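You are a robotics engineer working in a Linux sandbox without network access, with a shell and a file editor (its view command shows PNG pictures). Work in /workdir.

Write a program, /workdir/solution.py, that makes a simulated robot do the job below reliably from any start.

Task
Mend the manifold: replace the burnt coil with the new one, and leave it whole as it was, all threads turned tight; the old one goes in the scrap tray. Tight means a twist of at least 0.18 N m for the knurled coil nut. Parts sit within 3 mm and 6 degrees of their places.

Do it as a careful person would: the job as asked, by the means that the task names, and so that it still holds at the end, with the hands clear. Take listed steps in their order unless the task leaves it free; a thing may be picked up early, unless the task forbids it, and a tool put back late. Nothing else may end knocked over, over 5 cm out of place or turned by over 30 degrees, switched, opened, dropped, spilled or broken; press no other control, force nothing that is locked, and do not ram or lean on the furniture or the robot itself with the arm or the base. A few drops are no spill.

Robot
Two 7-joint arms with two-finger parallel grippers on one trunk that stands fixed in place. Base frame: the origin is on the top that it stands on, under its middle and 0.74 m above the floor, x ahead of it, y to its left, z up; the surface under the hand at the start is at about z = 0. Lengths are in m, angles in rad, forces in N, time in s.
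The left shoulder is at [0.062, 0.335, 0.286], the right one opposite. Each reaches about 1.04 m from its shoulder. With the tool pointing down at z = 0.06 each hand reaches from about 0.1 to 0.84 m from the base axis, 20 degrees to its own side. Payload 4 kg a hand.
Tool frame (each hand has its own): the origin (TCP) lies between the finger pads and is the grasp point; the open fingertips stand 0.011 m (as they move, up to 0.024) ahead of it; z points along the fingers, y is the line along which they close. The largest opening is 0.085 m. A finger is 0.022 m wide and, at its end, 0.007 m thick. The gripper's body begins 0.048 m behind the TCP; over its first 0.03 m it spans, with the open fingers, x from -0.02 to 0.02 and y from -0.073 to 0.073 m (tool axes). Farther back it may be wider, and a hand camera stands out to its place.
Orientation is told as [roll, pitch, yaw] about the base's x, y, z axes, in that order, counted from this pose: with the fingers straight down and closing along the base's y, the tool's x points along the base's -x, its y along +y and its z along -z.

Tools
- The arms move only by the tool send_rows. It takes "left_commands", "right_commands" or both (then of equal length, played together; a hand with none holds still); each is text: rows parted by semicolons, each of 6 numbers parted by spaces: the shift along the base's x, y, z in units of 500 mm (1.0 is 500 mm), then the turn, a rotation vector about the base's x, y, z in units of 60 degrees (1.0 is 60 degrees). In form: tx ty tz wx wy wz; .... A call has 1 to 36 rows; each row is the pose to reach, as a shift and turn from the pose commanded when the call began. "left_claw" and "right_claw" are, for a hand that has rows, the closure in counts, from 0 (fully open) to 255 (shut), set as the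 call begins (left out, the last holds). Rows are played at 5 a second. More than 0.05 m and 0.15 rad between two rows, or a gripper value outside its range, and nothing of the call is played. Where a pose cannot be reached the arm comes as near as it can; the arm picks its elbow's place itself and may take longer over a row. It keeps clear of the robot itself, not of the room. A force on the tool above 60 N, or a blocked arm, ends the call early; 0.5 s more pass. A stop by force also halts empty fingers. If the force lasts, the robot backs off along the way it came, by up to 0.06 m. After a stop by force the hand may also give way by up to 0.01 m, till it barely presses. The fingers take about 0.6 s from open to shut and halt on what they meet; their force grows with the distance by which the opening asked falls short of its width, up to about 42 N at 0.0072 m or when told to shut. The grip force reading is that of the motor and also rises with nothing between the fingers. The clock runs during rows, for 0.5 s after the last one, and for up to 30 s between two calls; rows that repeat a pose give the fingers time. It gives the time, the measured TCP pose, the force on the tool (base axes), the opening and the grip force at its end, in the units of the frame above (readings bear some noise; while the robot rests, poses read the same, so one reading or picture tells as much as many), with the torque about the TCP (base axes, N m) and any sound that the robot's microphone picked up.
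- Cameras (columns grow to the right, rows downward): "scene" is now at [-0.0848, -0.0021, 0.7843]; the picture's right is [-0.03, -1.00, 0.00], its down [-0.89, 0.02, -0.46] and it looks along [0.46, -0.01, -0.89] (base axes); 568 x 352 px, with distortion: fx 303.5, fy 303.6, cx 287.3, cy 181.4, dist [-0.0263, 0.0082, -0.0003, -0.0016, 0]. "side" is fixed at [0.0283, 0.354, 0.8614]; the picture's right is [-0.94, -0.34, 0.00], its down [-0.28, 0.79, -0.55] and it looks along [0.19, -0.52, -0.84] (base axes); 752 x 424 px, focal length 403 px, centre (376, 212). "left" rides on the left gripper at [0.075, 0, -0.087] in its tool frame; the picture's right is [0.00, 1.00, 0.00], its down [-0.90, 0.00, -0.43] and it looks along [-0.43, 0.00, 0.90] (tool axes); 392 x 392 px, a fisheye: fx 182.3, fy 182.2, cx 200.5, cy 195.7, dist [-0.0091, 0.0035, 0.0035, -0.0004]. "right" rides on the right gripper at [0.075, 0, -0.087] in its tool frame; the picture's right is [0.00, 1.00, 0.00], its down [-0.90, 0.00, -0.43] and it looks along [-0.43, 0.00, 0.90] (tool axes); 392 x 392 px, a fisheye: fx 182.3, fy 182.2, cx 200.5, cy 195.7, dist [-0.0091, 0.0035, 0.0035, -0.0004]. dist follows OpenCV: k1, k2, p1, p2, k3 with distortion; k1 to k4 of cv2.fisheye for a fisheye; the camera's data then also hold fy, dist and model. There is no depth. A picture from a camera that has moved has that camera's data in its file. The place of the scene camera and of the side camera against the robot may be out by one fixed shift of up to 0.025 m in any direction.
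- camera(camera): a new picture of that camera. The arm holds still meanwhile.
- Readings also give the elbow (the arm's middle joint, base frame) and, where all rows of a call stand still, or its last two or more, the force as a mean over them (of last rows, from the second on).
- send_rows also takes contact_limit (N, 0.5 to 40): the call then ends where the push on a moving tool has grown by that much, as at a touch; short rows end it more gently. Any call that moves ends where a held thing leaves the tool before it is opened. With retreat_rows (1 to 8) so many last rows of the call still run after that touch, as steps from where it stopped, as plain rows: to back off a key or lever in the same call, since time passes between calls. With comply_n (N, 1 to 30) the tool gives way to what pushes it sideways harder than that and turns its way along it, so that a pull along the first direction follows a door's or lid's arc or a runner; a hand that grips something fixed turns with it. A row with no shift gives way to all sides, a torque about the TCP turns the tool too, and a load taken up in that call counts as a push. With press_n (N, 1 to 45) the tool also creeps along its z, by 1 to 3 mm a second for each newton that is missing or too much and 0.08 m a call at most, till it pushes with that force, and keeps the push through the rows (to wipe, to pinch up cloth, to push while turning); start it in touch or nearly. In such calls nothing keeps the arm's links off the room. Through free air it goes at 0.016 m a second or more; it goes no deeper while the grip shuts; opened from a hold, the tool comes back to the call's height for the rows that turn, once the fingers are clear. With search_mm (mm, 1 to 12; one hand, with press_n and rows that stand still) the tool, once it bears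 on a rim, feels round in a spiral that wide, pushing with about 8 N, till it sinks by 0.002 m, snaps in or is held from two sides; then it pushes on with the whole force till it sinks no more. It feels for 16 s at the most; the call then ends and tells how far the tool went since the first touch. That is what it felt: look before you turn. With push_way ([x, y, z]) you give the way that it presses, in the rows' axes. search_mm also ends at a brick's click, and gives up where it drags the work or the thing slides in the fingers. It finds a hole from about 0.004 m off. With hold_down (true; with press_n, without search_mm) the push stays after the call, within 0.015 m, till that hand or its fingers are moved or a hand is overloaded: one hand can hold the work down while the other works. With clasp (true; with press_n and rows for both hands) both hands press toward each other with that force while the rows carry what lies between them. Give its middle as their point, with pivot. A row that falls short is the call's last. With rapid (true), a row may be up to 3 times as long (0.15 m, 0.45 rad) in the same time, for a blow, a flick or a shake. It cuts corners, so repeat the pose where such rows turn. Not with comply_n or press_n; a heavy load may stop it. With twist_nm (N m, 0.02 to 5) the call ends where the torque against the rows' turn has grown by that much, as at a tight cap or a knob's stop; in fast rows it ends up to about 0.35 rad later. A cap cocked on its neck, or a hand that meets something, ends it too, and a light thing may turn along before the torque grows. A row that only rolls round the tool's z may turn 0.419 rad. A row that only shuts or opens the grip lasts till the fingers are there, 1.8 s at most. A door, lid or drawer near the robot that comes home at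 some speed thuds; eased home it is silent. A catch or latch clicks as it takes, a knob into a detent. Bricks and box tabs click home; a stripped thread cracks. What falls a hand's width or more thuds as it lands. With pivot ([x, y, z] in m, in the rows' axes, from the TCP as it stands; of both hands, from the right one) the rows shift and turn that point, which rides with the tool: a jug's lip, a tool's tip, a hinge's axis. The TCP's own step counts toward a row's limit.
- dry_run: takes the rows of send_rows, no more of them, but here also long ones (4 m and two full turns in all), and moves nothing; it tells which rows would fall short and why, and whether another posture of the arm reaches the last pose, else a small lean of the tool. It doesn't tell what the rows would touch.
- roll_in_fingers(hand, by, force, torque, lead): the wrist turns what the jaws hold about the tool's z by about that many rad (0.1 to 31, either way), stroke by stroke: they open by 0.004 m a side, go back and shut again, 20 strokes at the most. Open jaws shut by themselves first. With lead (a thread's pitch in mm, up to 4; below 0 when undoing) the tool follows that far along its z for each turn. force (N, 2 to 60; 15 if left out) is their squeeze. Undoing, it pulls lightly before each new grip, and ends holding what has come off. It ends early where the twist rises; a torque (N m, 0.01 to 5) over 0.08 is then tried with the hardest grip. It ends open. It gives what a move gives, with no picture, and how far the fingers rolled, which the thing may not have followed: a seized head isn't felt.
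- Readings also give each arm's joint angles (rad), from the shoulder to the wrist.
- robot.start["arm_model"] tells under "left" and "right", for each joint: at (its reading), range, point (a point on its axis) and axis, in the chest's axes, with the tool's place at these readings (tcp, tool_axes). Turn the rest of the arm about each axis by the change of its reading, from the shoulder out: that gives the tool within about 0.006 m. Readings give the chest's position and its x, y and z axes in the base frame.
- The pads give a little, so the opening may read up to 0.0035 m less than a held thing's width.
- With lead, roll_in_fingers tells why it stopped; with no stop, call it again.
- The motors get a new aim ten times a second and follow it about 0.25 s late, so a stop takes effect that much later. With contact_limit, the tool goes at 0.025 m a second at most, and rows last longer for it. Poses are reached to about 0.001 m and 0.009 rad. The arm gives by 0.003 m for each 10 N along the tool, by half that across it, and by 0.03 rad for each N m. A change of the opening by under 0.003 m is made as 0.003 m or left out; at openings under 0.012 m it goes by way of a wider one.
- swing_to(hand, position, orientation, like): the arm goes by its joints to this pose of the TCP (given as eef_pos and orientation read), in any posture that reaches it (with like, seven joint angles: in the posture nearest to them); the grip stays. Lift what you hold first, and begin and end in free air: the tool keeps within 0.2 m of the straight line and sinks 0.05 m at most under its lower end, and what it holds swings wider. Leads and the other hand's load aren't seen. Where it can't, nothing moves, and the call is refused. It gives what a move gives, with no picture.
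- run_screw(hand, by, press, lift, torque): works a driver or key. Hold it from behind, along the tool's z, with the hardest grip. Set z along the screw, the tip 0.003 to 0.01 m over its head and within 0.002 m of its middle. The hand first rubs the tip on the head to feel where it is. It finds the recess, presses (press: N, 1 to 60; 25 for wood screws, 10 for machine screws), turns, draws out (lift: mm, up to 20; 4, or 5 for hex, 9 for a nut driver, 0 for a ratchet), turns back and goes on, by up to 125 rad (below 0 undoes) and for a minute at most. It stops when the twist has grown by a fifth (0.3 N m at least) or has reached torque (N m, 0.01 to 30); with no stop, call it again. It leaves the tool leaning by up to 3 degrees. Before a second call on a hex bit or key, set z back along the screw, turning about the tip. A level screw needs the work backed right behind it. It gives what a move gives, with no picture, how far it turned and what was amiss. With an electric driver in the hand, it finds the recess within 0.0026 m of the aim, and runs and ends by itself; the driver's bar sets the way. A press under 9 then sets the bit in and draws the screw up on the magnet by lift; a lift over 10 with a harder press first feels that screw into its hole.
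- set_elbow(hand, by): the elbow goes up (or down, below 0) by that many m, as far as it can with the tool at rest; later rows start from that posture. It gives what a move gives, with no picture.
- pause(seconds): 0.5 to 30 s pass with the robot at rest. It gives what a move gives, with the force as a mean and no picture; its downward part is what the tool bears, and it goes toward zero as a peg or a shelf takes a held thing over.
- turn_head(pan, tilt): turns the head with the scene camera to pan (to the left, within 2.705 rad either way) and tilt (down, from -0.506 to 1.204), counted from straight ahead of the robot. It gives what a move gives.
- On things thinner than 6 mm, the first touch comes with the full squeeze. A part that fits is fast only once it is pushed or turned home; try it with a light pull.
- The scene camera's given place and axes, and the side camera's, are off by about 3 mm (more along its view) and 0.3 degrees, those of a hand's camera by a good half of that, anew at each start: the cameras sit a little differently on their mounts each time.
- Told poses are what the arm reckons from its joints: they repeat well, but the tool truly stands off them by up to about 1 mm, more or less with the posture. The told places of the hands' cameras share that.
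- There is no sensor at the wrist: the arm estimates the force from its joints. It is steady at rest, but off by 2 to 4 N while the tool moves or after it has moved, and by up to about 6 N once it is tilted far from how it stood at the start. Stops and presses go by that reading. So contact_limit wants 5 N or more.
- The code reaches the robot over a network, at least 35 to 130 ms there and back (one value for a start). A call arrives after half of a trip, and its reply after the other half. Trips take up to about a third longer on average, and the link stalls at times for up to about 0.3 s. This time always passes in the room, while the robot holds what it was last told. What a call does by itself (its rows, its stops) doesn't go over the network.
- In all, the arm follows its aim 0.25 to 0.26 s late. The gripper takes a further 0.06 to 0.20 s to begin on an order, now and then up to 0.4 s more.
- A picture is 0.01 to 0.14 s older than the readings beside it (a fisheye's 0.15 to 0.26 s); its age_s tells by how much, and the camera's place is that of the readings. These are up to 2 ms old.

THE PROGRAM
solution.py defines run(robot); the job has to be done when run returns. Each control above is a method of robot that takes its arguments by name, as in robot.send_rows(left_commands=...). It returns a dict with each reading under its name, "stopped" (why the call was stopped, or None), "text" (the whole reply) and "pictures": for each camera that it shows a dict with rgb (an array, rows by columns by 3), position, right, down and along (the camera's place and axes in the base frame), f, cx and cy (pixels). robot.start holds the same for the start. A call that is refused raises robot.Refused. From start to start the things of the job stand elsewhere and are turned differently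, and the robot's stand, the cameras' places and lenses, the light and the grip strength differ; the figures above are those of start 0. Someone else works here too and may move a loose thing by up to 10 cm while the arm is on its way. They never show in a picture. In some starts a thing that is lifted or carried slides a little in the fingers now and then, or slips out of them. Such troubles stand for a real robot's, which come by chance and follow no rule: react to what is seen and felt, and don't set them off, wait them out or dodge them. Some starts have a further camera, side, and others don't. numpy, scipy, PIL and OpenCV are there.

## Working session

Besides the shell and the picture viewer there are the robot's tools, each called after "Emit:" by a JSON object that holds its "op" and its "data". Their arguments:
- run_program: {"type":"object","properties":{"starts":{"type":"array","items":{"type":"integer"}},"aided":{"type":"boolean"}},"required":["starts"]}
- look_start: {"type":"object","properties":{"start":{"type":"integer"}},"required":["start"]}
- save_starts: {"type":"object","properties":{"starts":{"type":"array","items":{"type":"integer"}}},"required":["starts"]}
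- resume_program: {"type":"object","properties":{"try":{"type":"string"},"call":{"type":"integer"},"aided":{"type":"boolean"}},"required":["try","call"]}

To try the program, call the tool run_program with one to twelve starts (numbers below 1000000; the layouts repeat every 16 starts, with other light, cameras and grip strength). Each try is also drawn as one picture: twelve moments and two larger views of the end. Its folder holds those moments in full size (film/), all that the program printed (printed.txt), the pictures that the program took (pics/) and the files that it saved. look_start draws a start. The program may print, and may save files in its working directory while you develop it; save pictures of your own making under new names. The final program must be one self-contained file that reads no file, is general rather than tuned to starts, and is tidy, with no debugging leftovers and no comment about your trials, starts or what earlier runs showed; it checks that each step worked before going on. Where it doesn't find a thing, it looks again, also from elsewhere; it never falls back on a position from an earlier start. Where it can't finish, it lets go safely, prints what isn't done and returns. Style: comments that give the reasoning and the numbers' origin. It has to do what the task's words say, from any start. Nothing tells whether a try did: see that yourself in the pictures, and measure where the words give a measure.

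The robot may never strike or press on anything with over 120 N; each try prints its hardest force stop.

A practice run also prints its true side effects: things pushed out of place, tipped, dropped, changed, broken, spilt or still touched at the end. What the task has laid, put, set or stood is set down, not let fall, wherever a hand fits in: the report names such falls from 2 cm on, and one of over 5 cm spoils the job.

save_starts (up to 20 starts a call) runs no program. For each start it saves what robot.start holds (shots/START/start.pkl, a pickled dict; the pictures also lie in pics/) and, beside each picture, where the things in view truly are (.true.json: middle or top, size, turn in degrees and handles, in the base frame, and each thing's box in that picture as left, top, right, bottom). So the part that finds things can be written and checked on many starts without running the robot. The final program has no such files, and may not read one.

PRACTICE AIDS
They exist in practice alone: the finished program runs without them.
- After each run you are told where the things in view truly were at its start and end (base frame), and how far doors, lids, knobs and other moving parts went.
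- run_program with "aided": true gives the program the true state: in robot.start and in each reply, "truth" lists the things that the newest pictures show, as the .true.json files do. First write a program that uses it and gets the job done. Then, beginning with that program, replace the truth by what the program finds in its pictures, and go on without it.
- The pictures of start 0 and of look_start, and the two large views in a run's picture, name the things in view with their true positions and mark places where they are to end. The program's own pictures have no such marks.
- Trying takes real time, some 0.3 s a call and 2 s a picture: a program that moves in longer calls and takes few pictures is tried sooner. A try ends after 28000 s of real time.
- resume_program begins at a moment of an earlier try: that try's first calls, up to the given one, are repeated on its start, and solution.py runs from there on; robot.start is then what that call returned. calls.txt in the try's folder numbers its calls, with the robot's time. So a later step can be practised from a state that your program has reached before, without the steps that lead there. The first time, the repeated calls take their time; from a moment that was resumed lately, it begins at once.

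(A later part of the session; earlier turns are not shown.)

Emit:
{"op": "run_program", "data": {"starts": [300,301,302,303,304,305,306,307,308,309]}}

```text
start 300: the program ran to its end; ended at 812 s after 427 calls; force stops 0; side effects: none; picture: runs/036_start300/film.png
truly, at the start (base frame, m): manifold base middle [0.244, -0.34, 0.052], turned -86.0 degrees; new coil middle [0.143, -0.079, 0.026], turned 140.0 degrees; blue coil middle [0.245, -0.382, 0.06], turned -86.0 degrees; knurled coil nut middle [0.241, -0.298, 0.084], turned -86.0 degrees; drain elbow middle [0.248, -0.298, 0.103], turned -86.0 degrees; knurled coil nut middle [0.247, -0.382, 0.084], turned -86.0 degrees; drain elbow middle [0.254, -0.382, 0.103], turned -86.0 degrees; burnt coil middle [0.239, -0.298, 0.06], turned -86.0 degrees; scrap top [0.142, -0.551, 0.004], turned -88.0 degrees; manifold leaflet middle [0.441, -0.484, 0.133], turned -90.0 degrees; panel dial middle [0.279, 0.12, 0.017], turned -90.0 degrees; scrap tray middle [0.142, -0.551, 0.015], turned -88.0 degrees; trim ring middle [0.231, 0.12, 0.018], turned -90.0 degrees; display bezel middle [0.319, 0.155, 0.013], turned -90.0 degrees; panel dial rack middle [0.271, 0.155, 0.009], turned -90.0 degrees; panel dial middle [0.279, 0.19, 0.017], turned -90.0 degrees
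truly, at the end (base frame, m): manifold base middle [0.244, -0.34, 0.052], turned -86.0 degrees; new coil middle [0.239, -0.298, 0.06], turned -86.0 degrees; blue coil middle [0.245, -0.382, 0.06], turned -86.0 degrees; knurled coil nut middle [0.241, -0.298, 0.083], turned -136.0 degrees; drain elbow middle [0.248, -0.298, 0.103], turned -86.0 degrees; knurled coil nut middle [0.247, -0.382, 0.083], turned -108.0 degrees; drain elbow middle [0.254, -0.381, 0.103], turned -86.0 degrees; burnt coil middle [0.14, -0.577, 0.022], turned -86.0 degrees; scrap top [0.142, -0.552, 0.004], turned -88.0 degrees; scrap tray middle [0.142, -0.552, 0.015], turned -88.0 degrees; manifold leaflet middle [0.441, -0.484, 0.133], turned -90.0 degrees
The nut is home after 6.2 turns and bears 0.62, then 0.25 N m.
The other nut bears 0.45 N m.
The manifold is mended.

start 301: the program ran to its end; ended at 898 s after 505 calls; force stops 0; side effects: none; picture: runs/036_start301/film.png
truly, at the start (base frame, m): manifold base middle [0.263, 0.101, 0.052], turned -78.0 degrees; new coil middle [0.145, 0.289, 0.026], turned 80.0 degrees; blue coil middle [0.269, 0.06, 0.06], turned -78.0 degrees; knurled coil nut middle [0.254, 0.142, 0.084], turned -78.0 degrees; drain elbow middle [0.261, 0.144, 0.103], turned -78.0 degrees; knurled coil nut middle [0.271, 0.06, 0.084], turned -78.0 degrees; drain elbow middle [0.278, 0.061, 0.103], turned -78.0 degrees; burnt coil middle [0.252, 0.142, 0.06], turned -78.0 degrees; scrap top [0.121, -0.146, 0.004], turned -55.0 degrees; manifold leaflet middle [0.47, 0.033, 0.133], turned -94.0 degrees; display bezel middle [0.319, 0.555, 0.013], turned -90.0 degrees; panel dial middle [0.279, 0.52, 0.017], turned -90.0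 degrees; fascia middle [0.391, 0.65, 0.02], turned -90.0 degrees; trim ring middle [0.231, 0.52, 0.018], turned -90.0 degrees; panel dial rack middle [0.271, 0.555, 0.009], turned -90.0 degrees; panel dial middle [0.279, 0.59, 0.017], turned -90.0 degrees
truly, at the end (base frame, m): manifold base middle [0.263, 0.101, 0.052], turned -78.0 degrees; new coil middle [0.252, 0.141, 0.06], turned -79.0 degrees; blue coil middle [0.269, 0.06, 0.06], turned -78.0 degrees; knurled coil nut middle [0.254, 0.143, 0.083], turned 1.0 degrees; drain elbow middle [0.261, 0.144, 0.103], turned -78.0 degrees; knurled coil nut middle [0.271, 0.06, 0.083], turned -100.0 degrees; drain elbow middle [0.278, 0.062, 0.103], turned -78.0 degrees; burnt coil middle [0.119, -0.149, 0.022], turned -78.0 degrees; scrap top [0.121, -0.146, 0.004], turned -55.0 degrees; scrap tray middle [0.121, -0.146, 0.015], turned -55.0 degrees
The nut is home after 6.2 turns and bears 0.28, then 0.31 N m.
The other nut bears 0.32 N m.
The manifold is mended.

start 302: the program ran to its end; ended at 857 s after 435 calls; force stops 0; side effects: none; picture: runs/036_start302/film.png
truly, at the start (base frame, m): manifold base middle [0.225, -0.345, 0.052], turned -97.0 degrees; new coil middle [0.092, -0.117, 0.026], turned -103.0 degrees; blue coil middle [0.218, -0.387, 0.06], turned -97.0 degrees; knurled coil nut middle [0.231, -0.304, 0.084], turned -97.0 degrees; drain elbow middle [0.238, -0.304, 0.103], turned -97.0 degrees; knurled coil nut middle [0.22, -0.387, 0.084], turned -97.0 degrees; drain elbow middle [0.227, -0.388, 0.103], turned -97.0 degrees; burnt coil middle [0.229, -0.303, 0.06], turned -97.0 degrees; scrap top [0.135, -0.554, 0.004], turned -66.0 degrees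; manifold leaflet middle [0.455, -0.333, 0.133], turned -106.0 degrees; panel dial middle [0.279, 0.12, 0.017], turned -90.0 degrees; display bezel middle [0.319, 0.155, 0.013], turned -90.0 degrees; scrap tray middle [0.135, -0.554, 0.015], turned -66.0 degrees; trim ring middle [0.231, 0.12, 0.018], turned -90.0 degrees
truly, at the end (base frame, m): manifold base middle [0.225, -0.345, 0.052], turned -97.0 degrees; new coil middle [0.229, -0.304, 0.06], turned -97.0 degrees; blue coil middle [0.218, -0.386, 0.06], turned -97.0 degrees; knurled coil nut middle [0.23, -0.303, 0.083], turned -179.0 degrees; drain elbow middle [0.237, -0.304, 0.103], turned -97.0 degrees; knurled coil nut middle [0.22, -0.387, 0.083], turned -119.0 degrees; drain elbow middle [0.227, -0.388, 0.103], turned -97.0 degrees; burnt coil middle [0.144, -0.577, 0.022], turned -97.0 degrees; scrap top [0.135, -0.554, 0.004], turned -66.0 degrees; scrap tray middle [0.135, -0.554, 0.015], turned -66.0 degrees
The nut is home after 6.1 turns and bears 0.44, then 0.27 N m.
The other nut bears 0.53 N m.
The manifold is mended.

start 303: the program ran to its end; ended at 830 s after 481 calls; force stops 0; side effects: none; picture: runs/036_start303/film.png
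truly, at the start (base frame, m): manifold base middle [0.157, -0.023, 0.052], turned -124.0 degrees; new coil middle [0.17, 0.129, 0.026], turned -70.0 degrees; blue coil middle [0.132, -0.056, 0.06], turned -124.0 degrees; knurled coil nut middle [0.181, 0.012, 0.084], turned -124.0 degrees; drain elbow middle [0.187, 0.008, 0.103], turned -124.0 degrees; knurled coil nut middle [0.134, -0.058, 0.084], turned -124.0 degrees; drain elbow middle [0.139, -0.061, 0.103], turned -124.0 degrees; burnt coil middle [0.179, 0.013, 0.06], turned -124.0 degrees; scrap top [0.22, -0.282, 0.004], turned -110.0 degrees; manifold leaflet middle [0.426, 0.051, 0.133], turned -77.0 degrees
truly, at the end (base frame, m): manifold base middle [0.157, -0.022, 0.052], turned -124.0 degrees; new coil middle [0.178, 0.013, 0.06], turned -125.0 degrees; blue coil middle [0.132, -0.056, 0.06], turned -124.0 degrees; knurled coil nut middle [0.181, 0.012, 0.083], turned -164.0 degrees; drain elbow middle [0.186, 0.008, 0.103], turned -125.0 degrees; knurled coil nut middle [0.134, -0.057, 0.083], turned -146.0 degrees; drain elbow middle [0.139, -0.061, 0.103], turned -124.0 degrees; burnt coil middle [0.218, -0.282, 0.022], turned -124.0 degrees; scrap top [0.22, -0.282, 0.004], turned -110.0 degrees; scrap tray middle [0.22, -0.282, 0.015], turned -110.0 degrees
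The nut is home after 6.3 turns and bears 0.33, then 0.30 N m.
The elbow isn't at [ 0.26 -0.13].
The other nut bears 0.60 N m.
The manifold is mended.

start 304: the program ran to its end; ended at 879 s after 513 calls; force stops 0; side effects: none; picture: runs/036_start304/film.png
truly, at the start (base frame, m): manifold base middle [0.248, -0.085, 0.052], turned -67.0 degrees; new coil middle [0.092, 0.227, 0.022], turned 87.0 degrees; blue coil middle [0.262, -0.124, 0.06], turned -67.0 degrees; knurled coil nut middle [0.232, -0.046, 0.084], turned -67.0 degrees; drain elbow middle [0.238, -0.043, 0.103], turned -67.0 degrees; knurled coil nut middle [0.264, -0.124, 0.084], turned -67.0 degrees; drain elbow middle [0.27, -0.121, 0.103], turned -67.0 degrees; burnt coil middle [0.23, -0.047, 0.06], turned -67.0 degrees; scrap top [0.221, -0.277, 0.004], turned -95.0 degrees; manifold leaflet middle [0.493, -0.056, 0.133], turned -88.0 degrees; scrap tray middle [0.221, -0.277, 0.015], turned -95.0 degrees
truly, at the end (base frame, m): manifold base middle [0.248, -0.085, 0.052], turned -68.0 degrees; new coil middle [0.23, -0.047, 0.06], turned -68.0 degrees; blue coil middle [0.262, -0.124, 0.06], turned -68.0 degrees; knurled coil nut middle [0.232, -0.046, 0.083], turned 11.0 degrees; drain elbow middle [0.238, -0.043, 0.103], turned -68.0 degrees; knurled coil nut middle [0.264, -0.124, 0.083], turned -89.0 degrees; drain elbow middle [0.27, -0.121, 0.103], turned -68.0 degrees; burnt coil middle [0.219, -0.277, 0.022], turned -67.0 degrees; scrap top [0.221, -0.277, 0.004], turned -95.0 degrees; scrap tray middle [0.221, -0.277, 0.015], turned -95.0 degrees; manifold leaflet middle [0.493, -0.056, 0.133], turned -88.0 degrees
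The nut is home after 6.3 turns and bears 0.24, then 0.33 N m.
The other nut bears 0.53 N m.
The manifold is mended.

start 305: the program ran to its end; ended at 678 s after 368 calls; force stops 0; side effects: none; picture: runs/036_start305/film.png
truly, at the start (base frame, m): manifold base middle [0.164, 0.083, 0.052], turned -109.0 degrees; new coil middle [0.232, 0.331, 0.026], turned -58.0 degrees; blue coil middle [0.149, 0.044, 0.06], turned -109.0 degrees; knurled coil nut middle [0.178, 0.123, 0.084], turned -109.0 degrees; drain elbow middle [0.185, 0.12, 0.103], turned -109.0 degrees; knurled coil nut middle [0.15, 0.044, 0.084], turned -109.0 degrees; drain elbow middle [0.157, 0.041, 0.103], turned -109.0 degrees; burnt coil middle [0.176, 0.123, 0.06], turned -109.0 degrees; scrap top [0.198, -0.159, 0.004], turned -101.0 degrees; manifold leaflet middle [0.466, -0.061, 0.133], turned -93.0 degrees; panel dial middle [0.279, 0.52, 0.017], turned -90.0 degrees; display bezel middle [0.319, 0.555, 0.013], turned -90.0 degrees; scrap tray middle [0.198, -0.159, 0.015], turned -101.0 degrees; trim ring middle [0.231, 0.52, 0.018], turned -90.0 degrees; panel dial rack middle [0.271, 0.555, 0.009], turned -90.0 degrees; panel dial middle [0.279, 0.59, 0.017], turned -90.0 degrees
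truly, at the end (base frame, m): manifold base middle [0.165, 0.083, 0.052], turned -110.0 degrees; new coil middle [0.177, 0.123, 0.06], turned -110.0 degrees; blue coil middle [0.149, 0.044, 0.06], turned -110.0 degrees; knurled coil nut middle [0.179, 0.123, 0.083], turned 177.0 degrees; drain elbow middle [0.185, 0.12, 0.103], turned -110.0 degrees; knurled coil nut middle [0.151, 0.044, 0.083], turned -132.0 degrees; drain elbow middle [0.157, 0.041, 0.103], turned -110.0 degrees; burnt coil middle [0.201, -0.132, 0.022], turned -110.0 degrees; scrap top [0.198, -0.157, 0.004], turned -101.0 degrees; scrap tray middle [0.198, -0.157, 0.015], turned -101.0 degrees; manifold leaflet middle [0.466, -0.061, 0.133], turned -93.0 degrees
The nut is home after 6.1 turns and bears 0.49, then 0.32 N m.
The other nut bears 0.42 N m.
The manifold is mended.

start 306: the program ran to its end; ended at 806 s after 414 calls; force stops 0; side effects: none; picture: runs/036_start306/film.png
truly, at the start (base frame, m): manifold base middle [0.236, -0.311, 0.052], turned -70.0 degrees; new coil middle [0.145, -0.11, 0.026], turned -29.0 degrees; blue coil middle [0.248, -0.351, 0.06], turned -70.0 degrees; knurled coil nut middle [0.222, -0.271, 0.084], turned -70.0 degrees; drain elbow middle [0.228, -0.269, 0.103], turned -70.0 degrees; knurled coil nut middle [0.25, -0.35, 0.084], turned -70.0 degrees; drain elbow middle [0.257, -0.348, 0.103], turned -70.0 degrees; burnt coil middle [0.22, -0.272, 0.06], turned -70.0 degrees; scrap top [0.107, -0.577, 0.004], turned -69.0 degrees; manifold leaflet middle [0.486, -0.419, 0.133], turned -90.0 degrees; panel dial middle [0.279, 0.12, 0.017], turned -90.0 degrees; display bezel middle [0.319, 0.155, 0.013], turned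 -90.0 degrees; scrap tray middle [0.107, -0.577, 0.015], turned -69.0 degrees
truly, at the end (base frame, m): manifold base middle [0.236, -0.311, 0.052], turned -70.0 degrees; new coil middle [0.22, -0.273, 0.06], turned -70.0 degrees; blue coil middle [0.248, -0.351, 0.06], turned -70.0 degrees; knurled coil nut middle [0.222, -0.271, 0.083], turned 22.0 degrees; drain elbow middle [0.228, -0.269, 0.103], turned -71.0 degrees; knurled coil nut middle [0.25, -0.35, 0.083], turned -92.0 degrees; drain elbow middle [0.257, -0.348, 0.103], turned -70.0 degrees; burnt coil middle [0.105, -0.578, 0.022], turned -71.0 degrees; scrap top [0.107, -0.577, 0.004], turned -69.0 degrees; scrap tray middle [0.107, -0.577, 0.015], turned -69.0 degrees
The nut is home after 6.1 turns and bears 0.30, then 0.27 N m.
The other nut bears 0.53 N m.
The manifold is mended.

start 307: the program ran to its end; ended at 803 s after 480 calls; force stops 0; side effects: none; picture: runs/036_start307/film.png
truly, at the start (base frame, m): manifold base middle [0.171, 0.043, 0.052], turned -74.0 degrees; new coil middle [0.161, 0.298, 0.026], turned 95.0 degrees; blue coil middle [0.181, 0.002, 0.06], turned -74.0 degrees; knurled coil nut middle [0.16, 0.083, 0.084], turned -74.0 degrees; drain elbow middle [0.166, 0.085, 0.103], turned -74.0 degrees; knurled coil nut middle [0.182, 0.003, 0.084], turned -74.0 degrees; drain elbow middle [0.189, 0.004, 0.103], turned -74.0 degrees; burnt coil middle [0.158, 0.083, 0.06], turned -74.0 degrees; scrap top [0.194, -0.172, 0.004], turned -121.0 degrees; manifold leaflet middle [0.487, 0.054, 0.133], turned -106.0 degrees; spare coil board middle [0.218, 0.281, 0.004], turned -54.0 degrees; scrap tray middle [0.194, -0.172, 0.015],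 turned -121.0 degrees
truly, at the end (base frame, m): manifold base middle [0.171, 0.043, 0.052], turned -74.0 degrees; new coil middle [0.157, 0.082, 0.06], turned -74.0 degrees; blue coil middle [0.181, 0.002, 0.06], turned -74.0 degrees; knurled coil nut middle [0.16, 0.083, 0.083], turned -124.0 degrees; drain elbow middle [0.166, 0.085, 0.103], turned -74.0 degrees; knurled coil nut middle [0.182, 0.003, 0.083], turned -96.0 degrees; drain elbow middle [0.189, 0.005, 0.103], turned -74.0 degrees; burnt coil middle [0.192, -0.172, 0.022], turned -75.0 degrees; scrap top [0.194, -0.172, 0.004], turned -121.0 degrees; scrap tray middle [0.194, -0.172, 0.015], turned -121.0 degrees; manifold leaflet middle [0.487, 0.054, 0.133], turned -106.0 degrees
Setback: the nut isn't where it was
The nut isn't at [0.3  0.05].
The nut is home after 6.1 turns and bears 0.20, then 0.30 N m.
The other nut bears 0.27 N m.
The manifold is mended.

start 308: the program ran to its end; ended at 725 s after 399 calls; force stops 0; side effects: none; picture: runs/036_start308/film.png
truly, at the start (base frame, m): manifold base middle [0.266, 0.08, 0.052], turned -105.0 degrees; new coil middle [0.178, 0.214, 0.02], turned 15.0 degrees; blue coil middle [0.253, 0.04, 0.06], turned -105.0 degrees; knurled coil nut middle [0.277, 0.121, 0.084], turned -105.0 degrees; drain elbow middle [0.284, 0.119, 0.103], turned -105.0 degrees; knurled coil nut middle [0.255, 0.04, 0.084], turned -105.0 degrees; drain elbow middle [0.262, 0.038, 0.103], turned -105.0 degrees; burnt coil middle [0.275, 0.121, 0.06], turned -105.0 degrees; scrap top [0.206, -0.148, 0.004], turned -74.0 degrees; manifold leaflet middle [0.501, 0.1, 0.133], turned -80.0 degrees; scrap tray middle [0.206, -0.148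, 0.015], turned -74.0 degrees; spare coil board middle [0.214, 0.29, 0.004], turned -97.0 degrees
truly, at the end (base frame, m): manifold base middle [0.266, 0.081, 0.052], turned -105.0 degrees; new coil middle [0.276, 0.122, 0.06], turned -106.0 degrees; blue coil middle [0.253, 0.041, 0.06], turned -106.0 degrees; knurled coil nut middle [0.278, 0.121, 0.083], turned -100.0 degrees; drain elbow middle [0.284, 0.119, 0.103], turned -106.0 degrees; knurled coil nut middle [0.255, 0.04, 0.083], turned -127.0 degrees; drain elbow middle [0.262, 0.038, 0.103], turned -105.0 degrees; burnt coil middle [0.219, -0.146, 0.022], turned -105.0 degrees; scrap top [0.206, -0.148, 0.004], turned -74.0 degrees; scrap tray middle [0.206, -0.148, 0.015], turned -74.0 degrees
The nut is home after 6.1 turns and bears 0.50, then 0.28 N m.
The other nut bears 0.49 N m.
The manifold is mended.

start 309: the program ran to its end; ended at 966 s after 471 calls; force stops 0; side effects: none; picture: runs/036_start309/film.png
truly, at the start (base frame, m): manifold base middle [0.261, 0.071, 0.052], turned -113.0 degrees; new coil middle [0.18, 0.276, 0.026], turned 130.0 degrees; blue coil middle [0.243, 0.033, 0.06], turned -113.0 degrees; knurled coil nut middle [0.277, 0.109, 0.084], turned -113.0 degrees; drain elbow middle [0.284, 0.107, 0.103], turned -113.0 degrees; knurled coil nut middle [0.245, 0.032, 0.084], turned -113.0 degrees; drain elbow middle [0.251, 0.029, 0.103], turned -113.0 degrees; burnt coil middle [0.275, 0.11, 0.06], turned -113.0 degrees; scrap top [0.123, -0.16, 0.004], turned -86.0 degrees; manifold leaflet middle [0.465, -0.038, 0.133], turned -91.0 degrees; spare coil board middle [0.217, 0.269, 0.004], turned -99.0 degrees; panel dial middle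 [0.279, 0.52, 0.017], turned -90.0 degrees; display bezel middle [0.319, 0.555, 0.013], turned -90.0 degrees; scrap tray middle [0.123, -0.16, 0.015], turned -86.0 degrees; trim ring middle [0.231, 0.52, 0.018], turned -90.0 degrees
truly, at the end (base frame, m): manifold base middle [0.261, 0.07, 0.052], turned -113.0 degrees; new coil middle [0.276, 0.109, 0.06], turned -113.0 degrees; blue coil middle [0.243, 0.033, 0.06], turned -113.0 degrees; knurled coil nut middle [0.277, 0.109, 0.083], turned 68.0 degrees; drain elbow middle [0.284, 0.106, 0.103], turned -113.0 degrees; knurled coil nut middle [0.245, 0.032, 0.083], turned -135.0 degrees; drain elbow middle [0.251, 0.029, 0.103], turned -113.0 degrees; burnt coil middle [0.122, -0.161, 0.022], turned -112.0 degrees; scrap top [0.123, -0.16, 0.004], turned -86.0 degrees; scrap tray middle [0.123, -0.16, 0.015], turned -86.0 degrees
Setback: the burnt coil isn't where it was
The burnt coil isn't at [ 0.27 -0.11].
The nut is home after 6.1 turns and bears 0.18, then 0.48 N m.
The other nut bears 0.28 N m.
The manifold is mended.
```

View /workdir/runs/036_start309/film.png

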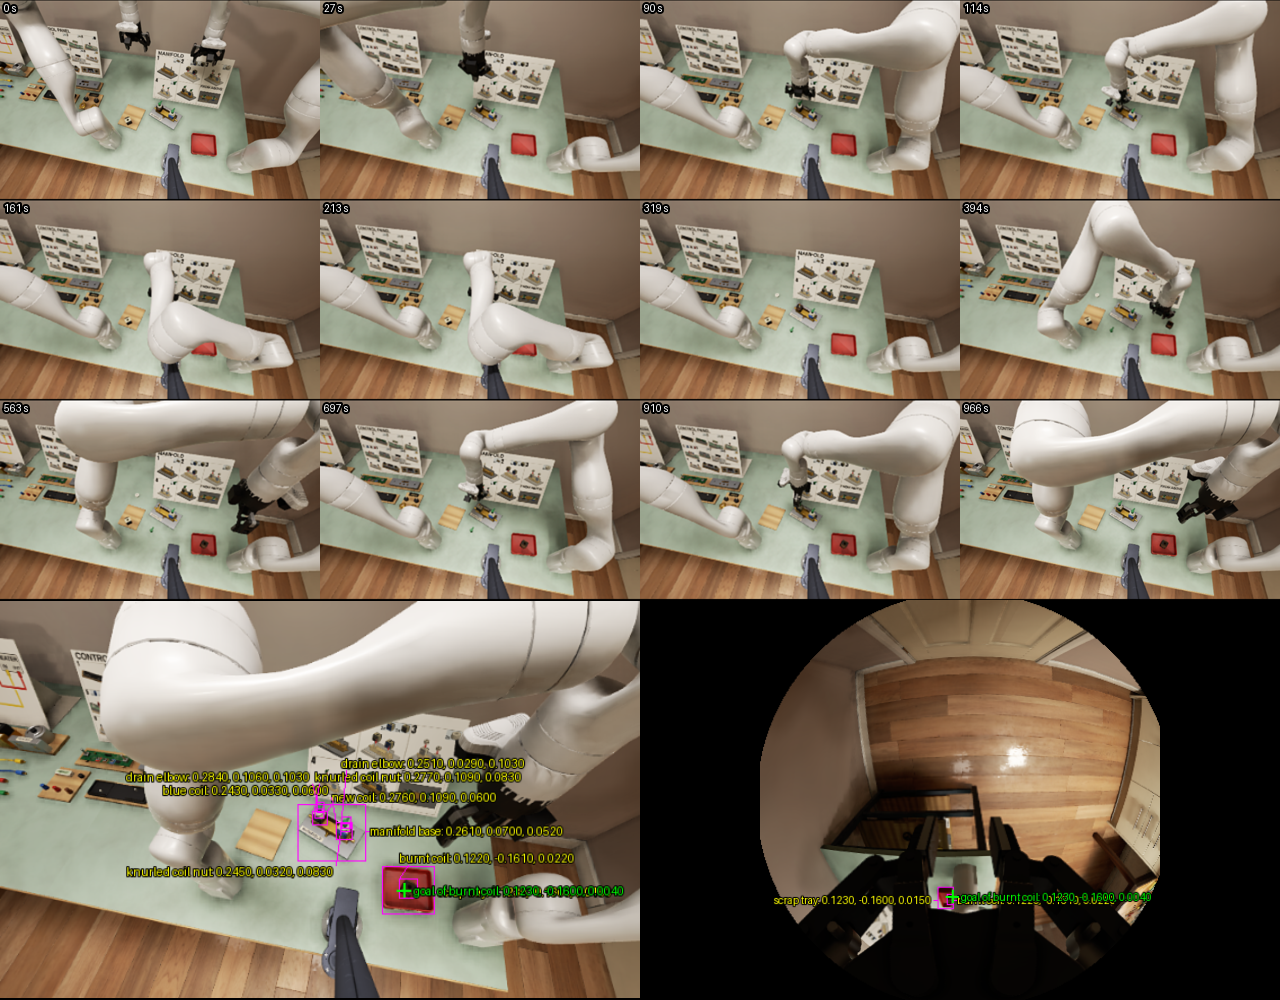

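```bash
cd /workdir; ls runs/036_start303 runs/036_start303/film; ls runs/036_start303/pics | wc -l; cp solution.py final_036.py; for r in runs/036_*; do echo "$r $(grep -c . $r/calls.txt) $(ls $r/pics/*.png | wc -l)"; done; head -5 runs/036_start303/calls.txt
```

```text
runs/036_start303:
calls.txt
film
film.png
pics
printed.txt
solution.py

runs/036_start303/film:
00_0s.png
01_49s.png
02_90s.png
03_113s.png
04_145s.png
05_186s.png
06_265s.png
07_338s.png
08_422s.png
09_520s.png
10_730s.png
11_830s.png
130
runs/036_start300 427 54
runs/036_start301 505 57
runs/036_start302 435 58
runs/036_start303 481 65
runs/036_start304 513 57
runs/036_start305 368 49
runs/036_start306 414 54
runs/036_start307 480 62
runs/036_start308 399 52
runs/036_start309 471 61
1 0.1 s dry_run
2 1.6 s send_rows
3 1.6 s dry_run
4 3.5 s send_rows
5 11.5 s swing_to
```

Emit:
{"op": "run_program", "data": {"starts": [310,311,312,313,314,315,316,317,318,319]}}

```text
start 310: the program ran to its end; ended at 639 s after 362 calls; force stops 0; side effects: none; picture: runs/037_start310/film.png
truly, at the start (base frame, m): manifold base middle [0.265, -0.027, 0.052], turned -84.0 degrees; new coil middle [0.238, 0.147, 0.018], turned -97.0 degrees; blue coil middle [0.267, -0.069, 0.06], turned -84.0 degrees; knurled coil nut middle [0.26, 0.015, 0.084], turned -84.0 degrees; drain elbow middle [0.267, 0.016, 0.103], turned -84.0 degrees; knurled coil nut middle [0.269, -0.069, 0.084], turned -84.0 degrees; drain elbow middle [0.276, -0.068, 0.103], turned -84.0 degrees; burnt coil middle [0.258, 0.015, 0.06], turned -84.0 degrees; scrap top [0.209, -0.249, 0.004], turned -93.0 degrees; manifold leaflet middle [0.493, -0.006, 0.133], turned -94.0 degrees; scrap tray middle [0.209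, -0.249, 0.015], turned -93.0 degrees; spare coil board middle [0.096, 0.169, 0.004], turned -61.0 degrees
truly, at the end (base frame, m): manifold base middle [0.265, -0.027, 0.052], turned -84.0 degrees; new coil middle [0.259, 0.014, 0.06], turned -85.0 degrees; blue coil middle [0.267, -0.069, 0.06], turned -84.0 degrees; knurled coil nut middle [0.26, 0.015, 0.083], turned -39.0 degrees; drain elbow middle [0.267, 0.016, 0.103], turned -85.0 degrees; knurled coil nut middle [0.269, -0.069, 0.083], turned -106.0 degrees; drain elbow middle [0.276, -0.068, 0.103], turned -84.0 degrees; burnt coil middle [0.207, -0.248, 0.022], turned -84.0 degrees; scrap top [0.209, -0.249, 0.004], turned -93.0 degrees; scrap tray middle [0.209, -0.249, 0.015], turned -93.0 degrees
The nut is home after 6.1 turns and bears 0.29, then 0.30 N m.
The other nut bears 0.44 N m.
The manifold is mended.

start 311: the program ran to its end; ended at 850 s after 466 calls; force stops 0; side effects: none; picture: runs/037_start311/film.png
truly, at the start (base frame, m): manifold base middle [0.228, -0.33, 0.052], turned -54.0 degrees; new coil middle [0.139, -0.153, 0.026], turned -142.0 degrees; blue coil middle [0.252, -0.365, 0.06], turned -54.0 degrees; knurled coil nut middle [0.203, -0.296, 0.084], turned -54.0 degrees; drain elbow middle [0.209, -0.292, 0.103], turned -54.0 degrees; knurled coil nut middle [0.253, -0.364, 0.084], turned -54.0 degrees; drain elbow middle [0.259, -0.36, 0.103], turned -54.0 degrees; burnt coil middle [0.202, -0.298, 0.06], turned -54.0 degrees; scrap top [0.165, -0.583, 0.004], turned -60.0 degrees; manifold leaflet middle [0.492, -0.263, 0.133], turned -106.0 degrees; scrap tray middle [0.165, -0.583, 0.015], turned -60.0 degrees; panel dial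 middle [0.279, 0.12, 0.017], turned -90.0 degrees; display bezel middle [0.319, 0.155, 0.013], turned -90.0 degrees
truly, at the end (base frame, m): manifold base middle [0.228, -0.33, 0.052], turned -54.0 degrees; new coil middle [0.202, -0.298, 0.06], turned -54.0 degrees; blue coil middle [0.251, -0.365, 0.06], turned -54.0 degrees; knurled coil nut middle [0.203, -0.296, 0.083], turned 59.0 degrees; drain elbow middle [0.209, -0.292, 0.103], turned -54.0 degrees; knurled coil nut middle [0.253, -0.364, 0.083], turned -76.0 degrees; drain elbow middle [0.259, -0.36, 0.103], turned -54.0 degrees; burnt coil middle [0.165, -0.585, 0.022], turned -54.0 degrees; scrap top [0.165, -0.583, 0.004], turned -60.0 degrees; scrap tray middle [0.165, -0.583, 0.015], turned -60.0 degrees
The nut is home after 6.1 turns and bears 0.38, then 0.44 N m.
The other nut bears 0.51 N m.
The manifold is mended.

start 312: the program ran to its end; ended at 837 s after 490 calls; force stops 0; side effects: none; picture: runs/037_start312/film.png
truly, at the start (base frame, m): manifold base middle [0.218, -0.032, 0.052], turned -54.0 degrees; new coil middle [0.176, 0.16, 0.026], turned 69.0 degrees; blue coil middle [0.241, -0.067, 0.06], turned -54.0 degrees; knurled coil nut middle [0.194, 0.003, 0.084], turned -54.0 degrees; drain elbow middle [0.2, 0.007, 0.103], turned -54.0 degrees; knurled coil nut middle [0.243, -0.066, 0.084], turned -54.0 degrees; drain elbow middle [0.249, -0.062, 0.103], turned -54.0 degrees; burnt coil middle [0.192, 0.001, 0.06], turned -54.0 degrees; scrap top [0.23, -0.259, 0.004], turned -112.0 degrees; manifold leaflet middle [0.442, -0.054, 0.133], turned -90.0 degrees; scrap tray middle [0.23, -0.259, 0.015], turned -112.0 degrees
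truly, at the end (base frame, m): manifold base middle [0.218, -0.031, 0.052], turned -54.0 degrees; new coil middle [0.193, 0.002, 0.06], turned -55.0 degrees; blue coil middle [0.241, -0.067, 0.06], turned -54.0 degrees; knurled coil nut middle [0.194, 0.003, 0.083], turned -68.0 degrees; drain elbow middle [0.2, 0.007, 0.103], turned -55.0 degrees; knurled coil nut middle [0.243, -0.066, 0.083], turned -76.0 degrees; drain elbow middle [0.249, -0.062, 0.103], turned -54.0 degrees; burnt coil middle [0.228, -0.26, 0.022], turned -54.0 degrees; scrap top [0.23, -0.259, 0.004], turned -112.0 degrees; scrap tray middle [0.23, -0.259, 0.015], turned -112.0 degrees; manifold leaflet middle [0.442, -0.054, 0.133], turned -90.0 degrees
Setback: the nut isn't where it was
The nut isn't at [0.28 0.19].
The nut is home after 6.2 turns and bears 0.43, then 0.42 N m.
The other nut bears 0.40 N m.
The manifold is mended.

start 313: the program ran to its end; ended at 1022 s after 569 calls; force stops 0; side effects: none; picture: runs/037_start313/film.png
truly, at the start (base frame, m): manifold base middle [0.218, -0.352, 0.052], turned -80.0 degrees; new coil middle [0.064, -0.239, 0.022], turned 106.0 degrees; blue coil middle [0.224, -0.394, 0.06], turned -80.0 degrees; knurled coil nut middle [0.211, -0.311, 0.084], turned -80.0 degrees; drain elbow middle [0.218, -0.31, 0.103], turned -80.0 degrees; knurled coil nut middle [0.226, -0.394, 0.084], turned -80.0 degrees; drain elbow middle [0.233, -0.392, 0.103], turned -80.0 degrees; burnt coil middle [0.209, -0.311, 0.06], turned -80.0 degrees; scrap top [0.097, -0.565, 0.004], turned -125.0 degrees; manifold leaflet middle [0.443, -0.481, 0.133], turned -92.0 degrees; display bezel middle [0.269, 0.105, 0.013], turned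 -90.0 degrees; fascia middle [0.341, 0.2, 0.02], turned -90.0 degrees; panel dial middle [0.229, 0.07, 0.017], turned -90.0 degrees; control panel leaflet middle [0.515, 0.32, 0.133], turned -90.0 degrees
truly, at the end (base frame, m): manifold base middle [0.218, -0.352, 0.052], turned -80.0 degrees; new coil middle [0.209, -0.312, 0.06], turned -80.0 degrees; blue coil middle [0.224, -0.394, 0.06], turned -80.0 degrees; knurled coil nut middle [0.211, -0.311, 0.083], turned 85.0 degrees; drain elbow middle [0.218, -0.31, 0.103], turned -80.0 degrees; knurled coil nut middle [0.226, -0.394, 0.083], turned -102.0 degrees; drain elbow middle [0.233, -0.392, 0.103], turned -80.0 degrees; burnt coil middle [0.11, -0.575, 0.022], turned -71.0 degrees; scrap top [0.097, -0.565, 0.004], turned -125.0 degrees; scrap tray middle [0.097, -0.565, 0.015], turned -125.0 degrees; manifold leaflet middle [0.443, -0.481, 0.133], turned -92.0 degrees; green hose plug middle [0.151, 0.715, 0.008], turned 179.0 degrees; green hose middle [0.151, 0.94, 0.004]
Setback: the burnt coil isn't where it was
The burnt coil isn't at [ 0.25 -0.1 ].
The nut is home after 6.1 turns and bears 0.33, then 0.48 N m.
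The other nut bears 0.30 N m.
The manifold is mended.

start 314: the program ran to its end; ended at 943 s after 547 calls; force stops 0; side effects: none; picture: runs/037_start314/film.png
truly, at the start (base frame, m): manifold base middle [0.2, -0.051, 0.052], turned -107.0 degrees; new coil middle [0.099, 0.173, 0.026], turned 40.0 degrees; blue coil middle [0.186, -0.09, 0.06], turned -107.0 degrees; knurled coil nut middle [0.213, -0.011, 0.084], turned -107.0 degrees; drain elbow middle [0.219, -0.013, 0.103], turned -107.0 degrees; knurled coil nut middle [0.188, -0.091, 0.084], turned -107.0 degrees; drain elbow middle [0.195, -0.093, 0.103], turned -107.0 degrees; burnt coil middle [0.211, -0.01, 0.06], turned -107.0 degrees; scrap top [0.193, -0.284, 0.004], turned -91.0 degrees; manifold leaflet middle [0.441, -0.037, 0.133], turned -102.0 degrees; scrap tray middle [0.193, -0.284, 0.015], turned -91.0 degrees
truly, at the end (base frame, m): manifold base middle [0.2, -0.05, 0.052], turned -106.0 degrees; new coil middle [0.21, -0.01, 0.06], turned -107.0 degrees; blue coil middle [0.186, -0.09, 0.06], turned -106.0 degrees; knurled coil nut middle [0.212, -0.01, 0.083], turned -149.0 degrees; drain elbow middle [0.218, -0.012, 0.103], turned -106.0 degrees; knurled coil nut middle [0.188, -0.09, 0.083], turned -129.0 degrees; drain elbow middle [0.195, -0.092, 0.103], turned -106.0 degrees; burnt coil middle [0.191, -0.284, 0.022], turned -106.0 degrees; scrap top [0.193, -0.284, 0.004], turned -91.0 degrees; scrap tray middle [0.193, -0.284, 0.015], turned -91.0 degrees; manifold leaflet middle [0.441, -0.037, 0.133], turned -102.0 degrees
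Setback: the held thing left the tool
The new coil has slipped out of the fingers.
The nut is home after 6.1 turns and bears 0.31, then 0.35 N m.
The other nut bears 0.57 N m.
The manifold is mended.

start 315: the program ran to its end; ended at 944 s after 483 calls; force stops 0; side effects: none; picture: runs/037_start315/film.png
truly, at the start (base frame, m): manifold base middle [0.187, 0.021, 0.052], turned -116.0 degrees; new coil middle [0.151, 0.242, 0.026], turned 99.0 degrees; blue coil middle [0.167, -0.016, 0.06], turned -116.0 degrees; knurled coil nut middle [0.205, 0.059, 0.084], turned -116.0 degrees; drain elbow middle [0.212, 0.056, 0.103], turned -116.0 degrees; knurled coil nut middle [0.169, -0.017, 0.084], turned -116.0 degrees; drain elbow middle [0.175, -0.02, 0.103], turned -116.0 degrees; burnt coil middle [0.204, 0.06, 0.06], turned -116.0 degrees; scrap top [0.134, -0.179, 0.004], turned -79.0 degrees; manifold leaflet middle [0.454, 0.113, 0.133], turned -106.0 degrees; spare coil board middle [0.21, 0.284, 0.004], turned -86.0 degrees; scrap tray middle [0.134, -0.179, 0.015], turned -79.0 degrees
truly, at the end (base frame, m): manifold base middle [0.187, 0.021, 0.052], turned -116.0 degrees; new coil middle [0.203, 0.06, 0.06], turned -117.0 degrees; blue coil middle [0.167, -0.016, 0.06], turned -116.0 degrees; knurled coil nut middle [0.206, 0.059, 0.083], turned -179.0 degrees; drain elbow middle [0.212, 0.056, 0.103], turned -116.0 degrees; knurled coil nut middle [0.169, -0.017, 0.083], turned -138.0 degrees; drain elbow middle [0.175, -0.02, 0.103], turned -116.0 degrees; burnt coil middle [0.132, -0.177, 0.022], turned -114.0 degrees; scrap top [0.134, -0.179, 0.004], turned -79.0 degrees; scrap tray middle [0.134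, -0.179, 0.015], turned -79.0 degrees
Setback: the burnt coil isn't where it was
The burnt coil isn't at [ 0.31 -0.19].
The nut is home after 6.2 turns and bears 0.39, then 0.28 N m.
The other nut bears 0.45 N m.
The manifold is mended.

start 316: the program ran to its end; ended at 783 s after 422 calls; force stops 0; side effects: none; picture: runs/037_start316/film.png
truly, at the start (base frame, m): manifold base middle [0.244, -0.34, 0.052], turned -86.0 degrees; new coil middle [0.143, -0.079, 0.026], turned 140.0 degrees; blue coil middle [0.245, -0.382, 0.06], turned -86.0 degrees; knurled coil nut middle [0.241, -0.298, 0.084], turned -86.0 degrees; drain elbow middle [0.248, -0.298, 0.103], turned -86.0 degrees; knurled coil nut middle [0.247, -0.382, 0.084], turned -86.0 degrees; drain elbow middle [0.254, -0.382, 0.103], turned -86.0 degrees; burnt coil middle [0.239, -0.298, 0.06], turned -86.0 degrees; scrap top [0.142, -0.551, 0.004], turned -88.0 degrees; manifold leaflet middle [0.441, -0.484, 0.133], turned -90.0 degrees; panel dial middle [0.279, 0.12, 0.017], turned -90.0 degrees; display bezel middle [0.319, 0.155, 0.013], turned -90.0 degrees; trim ring middle [0.231, 0.12, 0.018], turned -90.0 degrees; panel dial rack middle [0.271, 0.155, 0.009], turned -90.0 degrees; panel dial middle [0.279, 0.19, 0.017], turned -90.0 degrees; fascia middle [0.391, 0.25, 0.02], turned -90.0 degrees
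truly, at the end (base frame, m): manifold base middle [0.244, -0.34, 0.052], turned -86.0 degrees; new coil middle [0.239, -0.299, 0.06], turned -87.0 degrees; blue coil middle [0.245, -0.382, 0.06], turned -86.0 degrees; knurled coil nut middle [0.241, -0.298, 0.083], turned -138.0 degrees; drain elbow middle [0.248, -0.298, 0.103], turned -86.0 degrees; knurled coil nut middle [0.247, -0.382, 0.083], turned -108.0 degrees; drain elbow middle [0.254, -0.382, 0.103], turned -86.0 degrees; burnt coil middle [0.14, -0.576, 0.022], turned -86.0 degrees; scrap top [0.142, -0.551, 0.004], turned -88.0 degrees; scrap tray middle [0.142, -0.551, 0.015], turned -88.0 degrees; manifold leaflet middle [0.441, -0.484, 0.133], turned -90.0 degrees
The nut is home after 6.2 turns and bears 0.52, then 0.25 N m.
The other nut bears 0.35 N m.
The manifold is mended.

start 317: the program ran to its end; ended at 864 s after 492 calls; force stops 0; side effects: none; picture: runs/037_start317/film.png
truly, at the start (base frame, m): manifold base middle [0.263, 0.101, 0.052], turned -78.0 degrees; new coil middle [0.145, 0.289, 0.026], turned 80.0 degrees; blue coil middle [0.269, 0.06, 0.06], turned -78.0 degrees; knurled coil nut middle [0.254, 0.142, 0.084], turned -78.0 degrees; drain elbow middle [0.261, 0.144, 0.103], turned -78.0 degrees; knurled coil nut middle [0.271, 0.06, 0.084], turned -78.0 degrees; drain elbow middle [0.278, 0.061, 0.103], turned -78.0 degrees; burnt coil middle [0.252, 0.142, 0.06], turned -78.0 degrees; scrap top [0.121, -0.146, 0.004], turned -55.0 degrees; manifold leaflet middle [0.47, 0.033, 0.133], turned -94.0 degrees; display bezel middle [0.319, 0.555, 0.013], turned -90.0 degrees; panel dial middle [0.279, 0.52, 0.017], turned -90.0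 degrees; trim ring middle [0.231, 0.52, 0.018], turned -90.0 degrees; panel dial rack middle [0.271, 0.555, 0.009], turned -90.0 degrees; panel dial middle [0.279, 0.59, 0.017], turned -90.0 degrees; fascia middle [0.391, 0.65, 0.02], turned -90.0 degrees
truly, at the end (base frame, m): manifold base middle [0.263, 0.101, 0.052], turned -78.0 degrees; new coil middle [0.253, 0.141, 0.06], turned -78.0 degrees; blue coil middle [0.269, 0.059, 0.06], turned -78.0 degrees; knurled coil nut middle [0.254, 0.142, 0.083], turned -165.0 degrees; drain elbow middle [0.261, 0.144, 0.103], turned -78.0 degrees; knurled coil nut middle [0.271, 0.06, 0.083], turned -100.0 degrees; drain elbow middle [0.278, 0.061, 0.103], turned -78.0 degrees; burnt coil middle [0.122, -0.148, 0.022], turned -78.0 degrees; scrap top [0.121, -0.146, 0.004], turned -55.0 degrees; scrap tray middle [0.121, -0.146, 0.015], turned -55.0 degrees
The nut is home after 6.1 turns and bears 0.24, then 0.24 N m.
The other nut bears 0.65 N m.
The manifold is mended.

start 318: the program ran to its end; ended at 920 s after 460 calls; force stops 0; side effects: none; picture: runs/037_start318/film.png
truly, at the start (base frame, m): manifold base middle [0.225, -0.345, 0.052], turned -97.0 degrees; new coil middle [0.092, -0.117, 0.026], turned -103.0 degrees; blue coil middle [0.218, -0.387, 0.06], turned -97.0 degrees; knurled coil nut middle [0.231, -0.304, 0.084], turned -97.0 degrees; drain elbow middle [0.238, -0.304, 0.103], turned -97.0 degrees; knurled coil nut middle [0.22, -0.387, 0.084], turned -97.0 degrees; drain elbow middle [0.227, -0.388, 0.103], turned -97.0 degrees; burnt coil middle [0.229, -0.303, 0.06], turned -97.0 degrees; scrap top [0.135, -0.554, 0.004], turned -66.0 degrees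; manifold leaflet middle [0.455, -0.333, 0.133], turned -106.0 degrees; panel dial middle [0.279, 0.12, 0.017], turned -90.0 degrees; display bezel middle [0.319, 0.155, 0.013], turned -90.0 degrees; scrap tray middle [0.135, -0.554, 0.015], turned -66.0 degrees
truly, at the end (base frame, m): manifold base middle [0.225, -0.345, 0.052], turned -97.0 degrees; new coil middle [0.228, -0.304, 0.06], turned -98.0 degrees; blue coil middle [0.218, -0.387, 0.06], turned -97.0 degrees; knurled coil nut middle [0.23, -0.304, 0.083], turned -138.0 degrees; drain elbow middle [0.237, -0.304, 0.103], turned -97.0 degrees; knurled coil nut middle [0.22, -0.387, 0.083], turned -120.0 degrees; drain elbow middle [0.227, -0.388, 0.103], turned -97.0 degrees; burnt coil middle [0.143, -0.576, 0.022], turned -97.0 degrees; scrap top [0.135, -0.554, 0.004], turned -66.0 degrees; scrap tray middle [0.135, -0.554, 0.015], turned -66.0 degrees
The nut is home after 6.3 turns and bears 0.26, then 0.24 N m.
The other nut bears 0.17 N m.
The other nut bears 0.43 N m.
The manifold is mended.

start 319: the program ran to its end; ended at 745 s after 409 calls; force stops 0; side effects: none; picture: runs/037_start319/film.png
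truly, at the start (base frame, m): manifold base middle [0.157, -0.023, 0.052], turned -124.0 degrees; new coil middle [0.17, 0.129, 0.026], turned -70.0 degrees; blue coil middle [0.132, -0.056, 0.06], turned -124.0 degrees; knurled coil nut middle [0.181, 0.012, 0.084], turned -124.0 degrees; drain elbow middle [0.187, 0.008, 0.103], turned -124.0 degrees; knurled coil nut middle [0.134, -0.058, 0.084], turned -124.0 degrees; drain elbow middle [0.139, -0.061, 0.103], turned -124.0 degrees; burnt coil middle [0.179, 0.013, 0.06], turned -124.0 degrees; scrap top [0.22, -0.282, 0.004], turned -110.0 degrees; manifold leaflet middle [0.426, 0.051, 0.133], turned -77.0 degrees; scrap tray middle [0.22, -0.282, 0.015], turned -110.0 degrees
truly, at the end (base frame, m): manifold base middle [0.157, -0.023, 0.052], turned -124.0 degrees; new coil middle [0.179, 0.012, 0.06], turned -125.0 degrees; blue coil middle [0.132, -0.056, 0.06], turned -124.0 degrees; knurled coil nut middle [0.181, 0.012, 0.083], turned -179.0 degrees; drain elbow middle [0.187, 0.008, 0.103], turned -124.0 degrees; knurled coil nut middle [0.134, -0.057, 0.083], turned -146.0 degrees; drain elbow middle [0.139, -0.061, 0.103], turned -124.0 degrees; burnt coil middle [0.217, -0.282, 0.022], turned -124.0 degrees; scrap top [0.22, -0.282, 0.004], turned -110.0 degrees; scrap tray middle [0.22, -0.282, 0.015], turned -110.0 degrees
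The nut is home after 6.1 turns and bears 0.38, then 0.25 N m.
The elbow isn't at [ 0.26 -0.12].
The other nut bears 0.41 N m.
The manifold is mended.
```

```bash
cd /workdir; ls runs/037_start319/pics | grep png | tr '\n' ' '; echo; grep -n camera runs/037_start319/calls.txt | awk '{printf "%s@%s ", $1, $2}'; echo; cat runs/037_start319/pics/$(ls runs/037_start319/pics | grep json | tail -1); cat dev/t12.py | head -40
```

```text
000_left.png 000_right.png 000_scene.png 000_side.png 015_left.png 019_left.png 025_left.png 030_left.png 035_left.png 039_left.png 044_left.png 049_left.png 058_left.png 077_left.png 082_left.png 090_left.png 152_left.png 157_left.png 161_left.png 165_left.png 173_left.png 181_left.png 191_left.png 196_left.png 201_left.png 205_left.png 209_left.png 214_left.png 225_left.png 242_left.png 246_left.png 255_left.png 263_left.png 274_left.png 278_left.png 282_left.png 287_left.png 293_left.png 301_left.png 363_left.png 367_left.png 371_left.png 376_left.png 380_left.png 384_left.png 388_left.png 392_left.png 401_left.png 409_left.png 418_left.png 423_left.png 427_left.png 431_left.png 437_left.png 448_left.png 453_left.png 
11:11@28.3 15:15@32.8 20:20@54.4 24:24@60.3 28:28@65.5 32:32@69.0 36:36@76.0 40:40@82.0 48:48@88.3 63:63@109.9 67:67@116.0 75:75@122.1 126:126@246.8 130:130@252.8 134:134@257.4 138:138@263.3 145:145@269.9 152:152@282.3 162:162@295.2 166:166@301.2 170:170@320.7 174:174@326.6 178:178@330.7 182:182@336.8 192:192@357.9 208:208@381.1 212:212@387.0 220:220@393.9 228:228@404.2 238:238@422.6 242:242@428.5 246:246@433.1 250:250@439.0 256:256@444.0 264:264@453.9 321:321@597.7 325:325@603.7 329:329@608.3 333:333@614.3 337:337@625.6 341:341@630.8 345:345@635.3 349:349@642.2 357:357@657.5 365:365@667.7 374:374@681.3 378:378@687.3 382:382@691.2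 386:386@697.1 392:392@703.0 403:403@717.8 407:407@723.8 
{"position": [0.153, -0.3193, 0.1836], "right": [-0.5057, 0.8627, -0.003], "down": [0.7773, 0.4572, 0.4322], "along": [0.3742, 0.2162, -0.9018], "f": 182.3, "cx": 200.5, "cy": 195.7, "fy": 182.2, "dist": [-0.0091, 0.0035, 0.0035, -0.0004], "model": "fisheye", "age_s": 0.187}exec(open('dev/vv.py').read())
import json
from PIL import Image
def load(p):
    d=json.load(open(p+'.json')); d={k:(np.array(v) if isinstance(v,list) else v) for k,v in d.items()}; d['rgb']=np.array(Image.open(p+'.png').convert('RGB')); 
    axes=np.column_stack([d[k] for k in('right','down','along')]); R=axes@np.array([[0,1,0],[-.9,0,-.43],[-.43,0,.9]]); R=Rotation.from_matrix(R).as_matrix()
    at=pose(d['position']-R@CAMERA,R)
    return View(d,[(Shape(hand_solids(0.085),0.05),at)])
if __name__=='__main__':
    V=[load('runs/032_start201/pics/%d_right'%k) for k in (249,253)]
    tray=pose((0.097,-0.565,0),rot(Z*np.radians(-125))); tray=J.tray.recognise(tray,V,[]); print(tray[:3,3])
    t=pose((0.111,-0.575,0.022),rot(Z*np.radians(-80)))@pose(OFF['burnt coil']); sc=[(J.tray.shape,tray)]
    J.burnt.sure=True
    at,sh=J.burnt.match(t,V,sc); print(at[:3,3],sh,[parts_score(J.burnt.shape,at,v,sc) for v in V])
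    r=J.burnt.recognise(t,V,sc); print(r, r is not None and score(J.burnt.shape,r,V,sc))
    save(np.vstack([np.hstack([v.picture['rgb'] for v in V]),np.hstack([draw(v,[(J.burnt.shape,at)],t[:3,3],0.05,392) for v in V])]))
```

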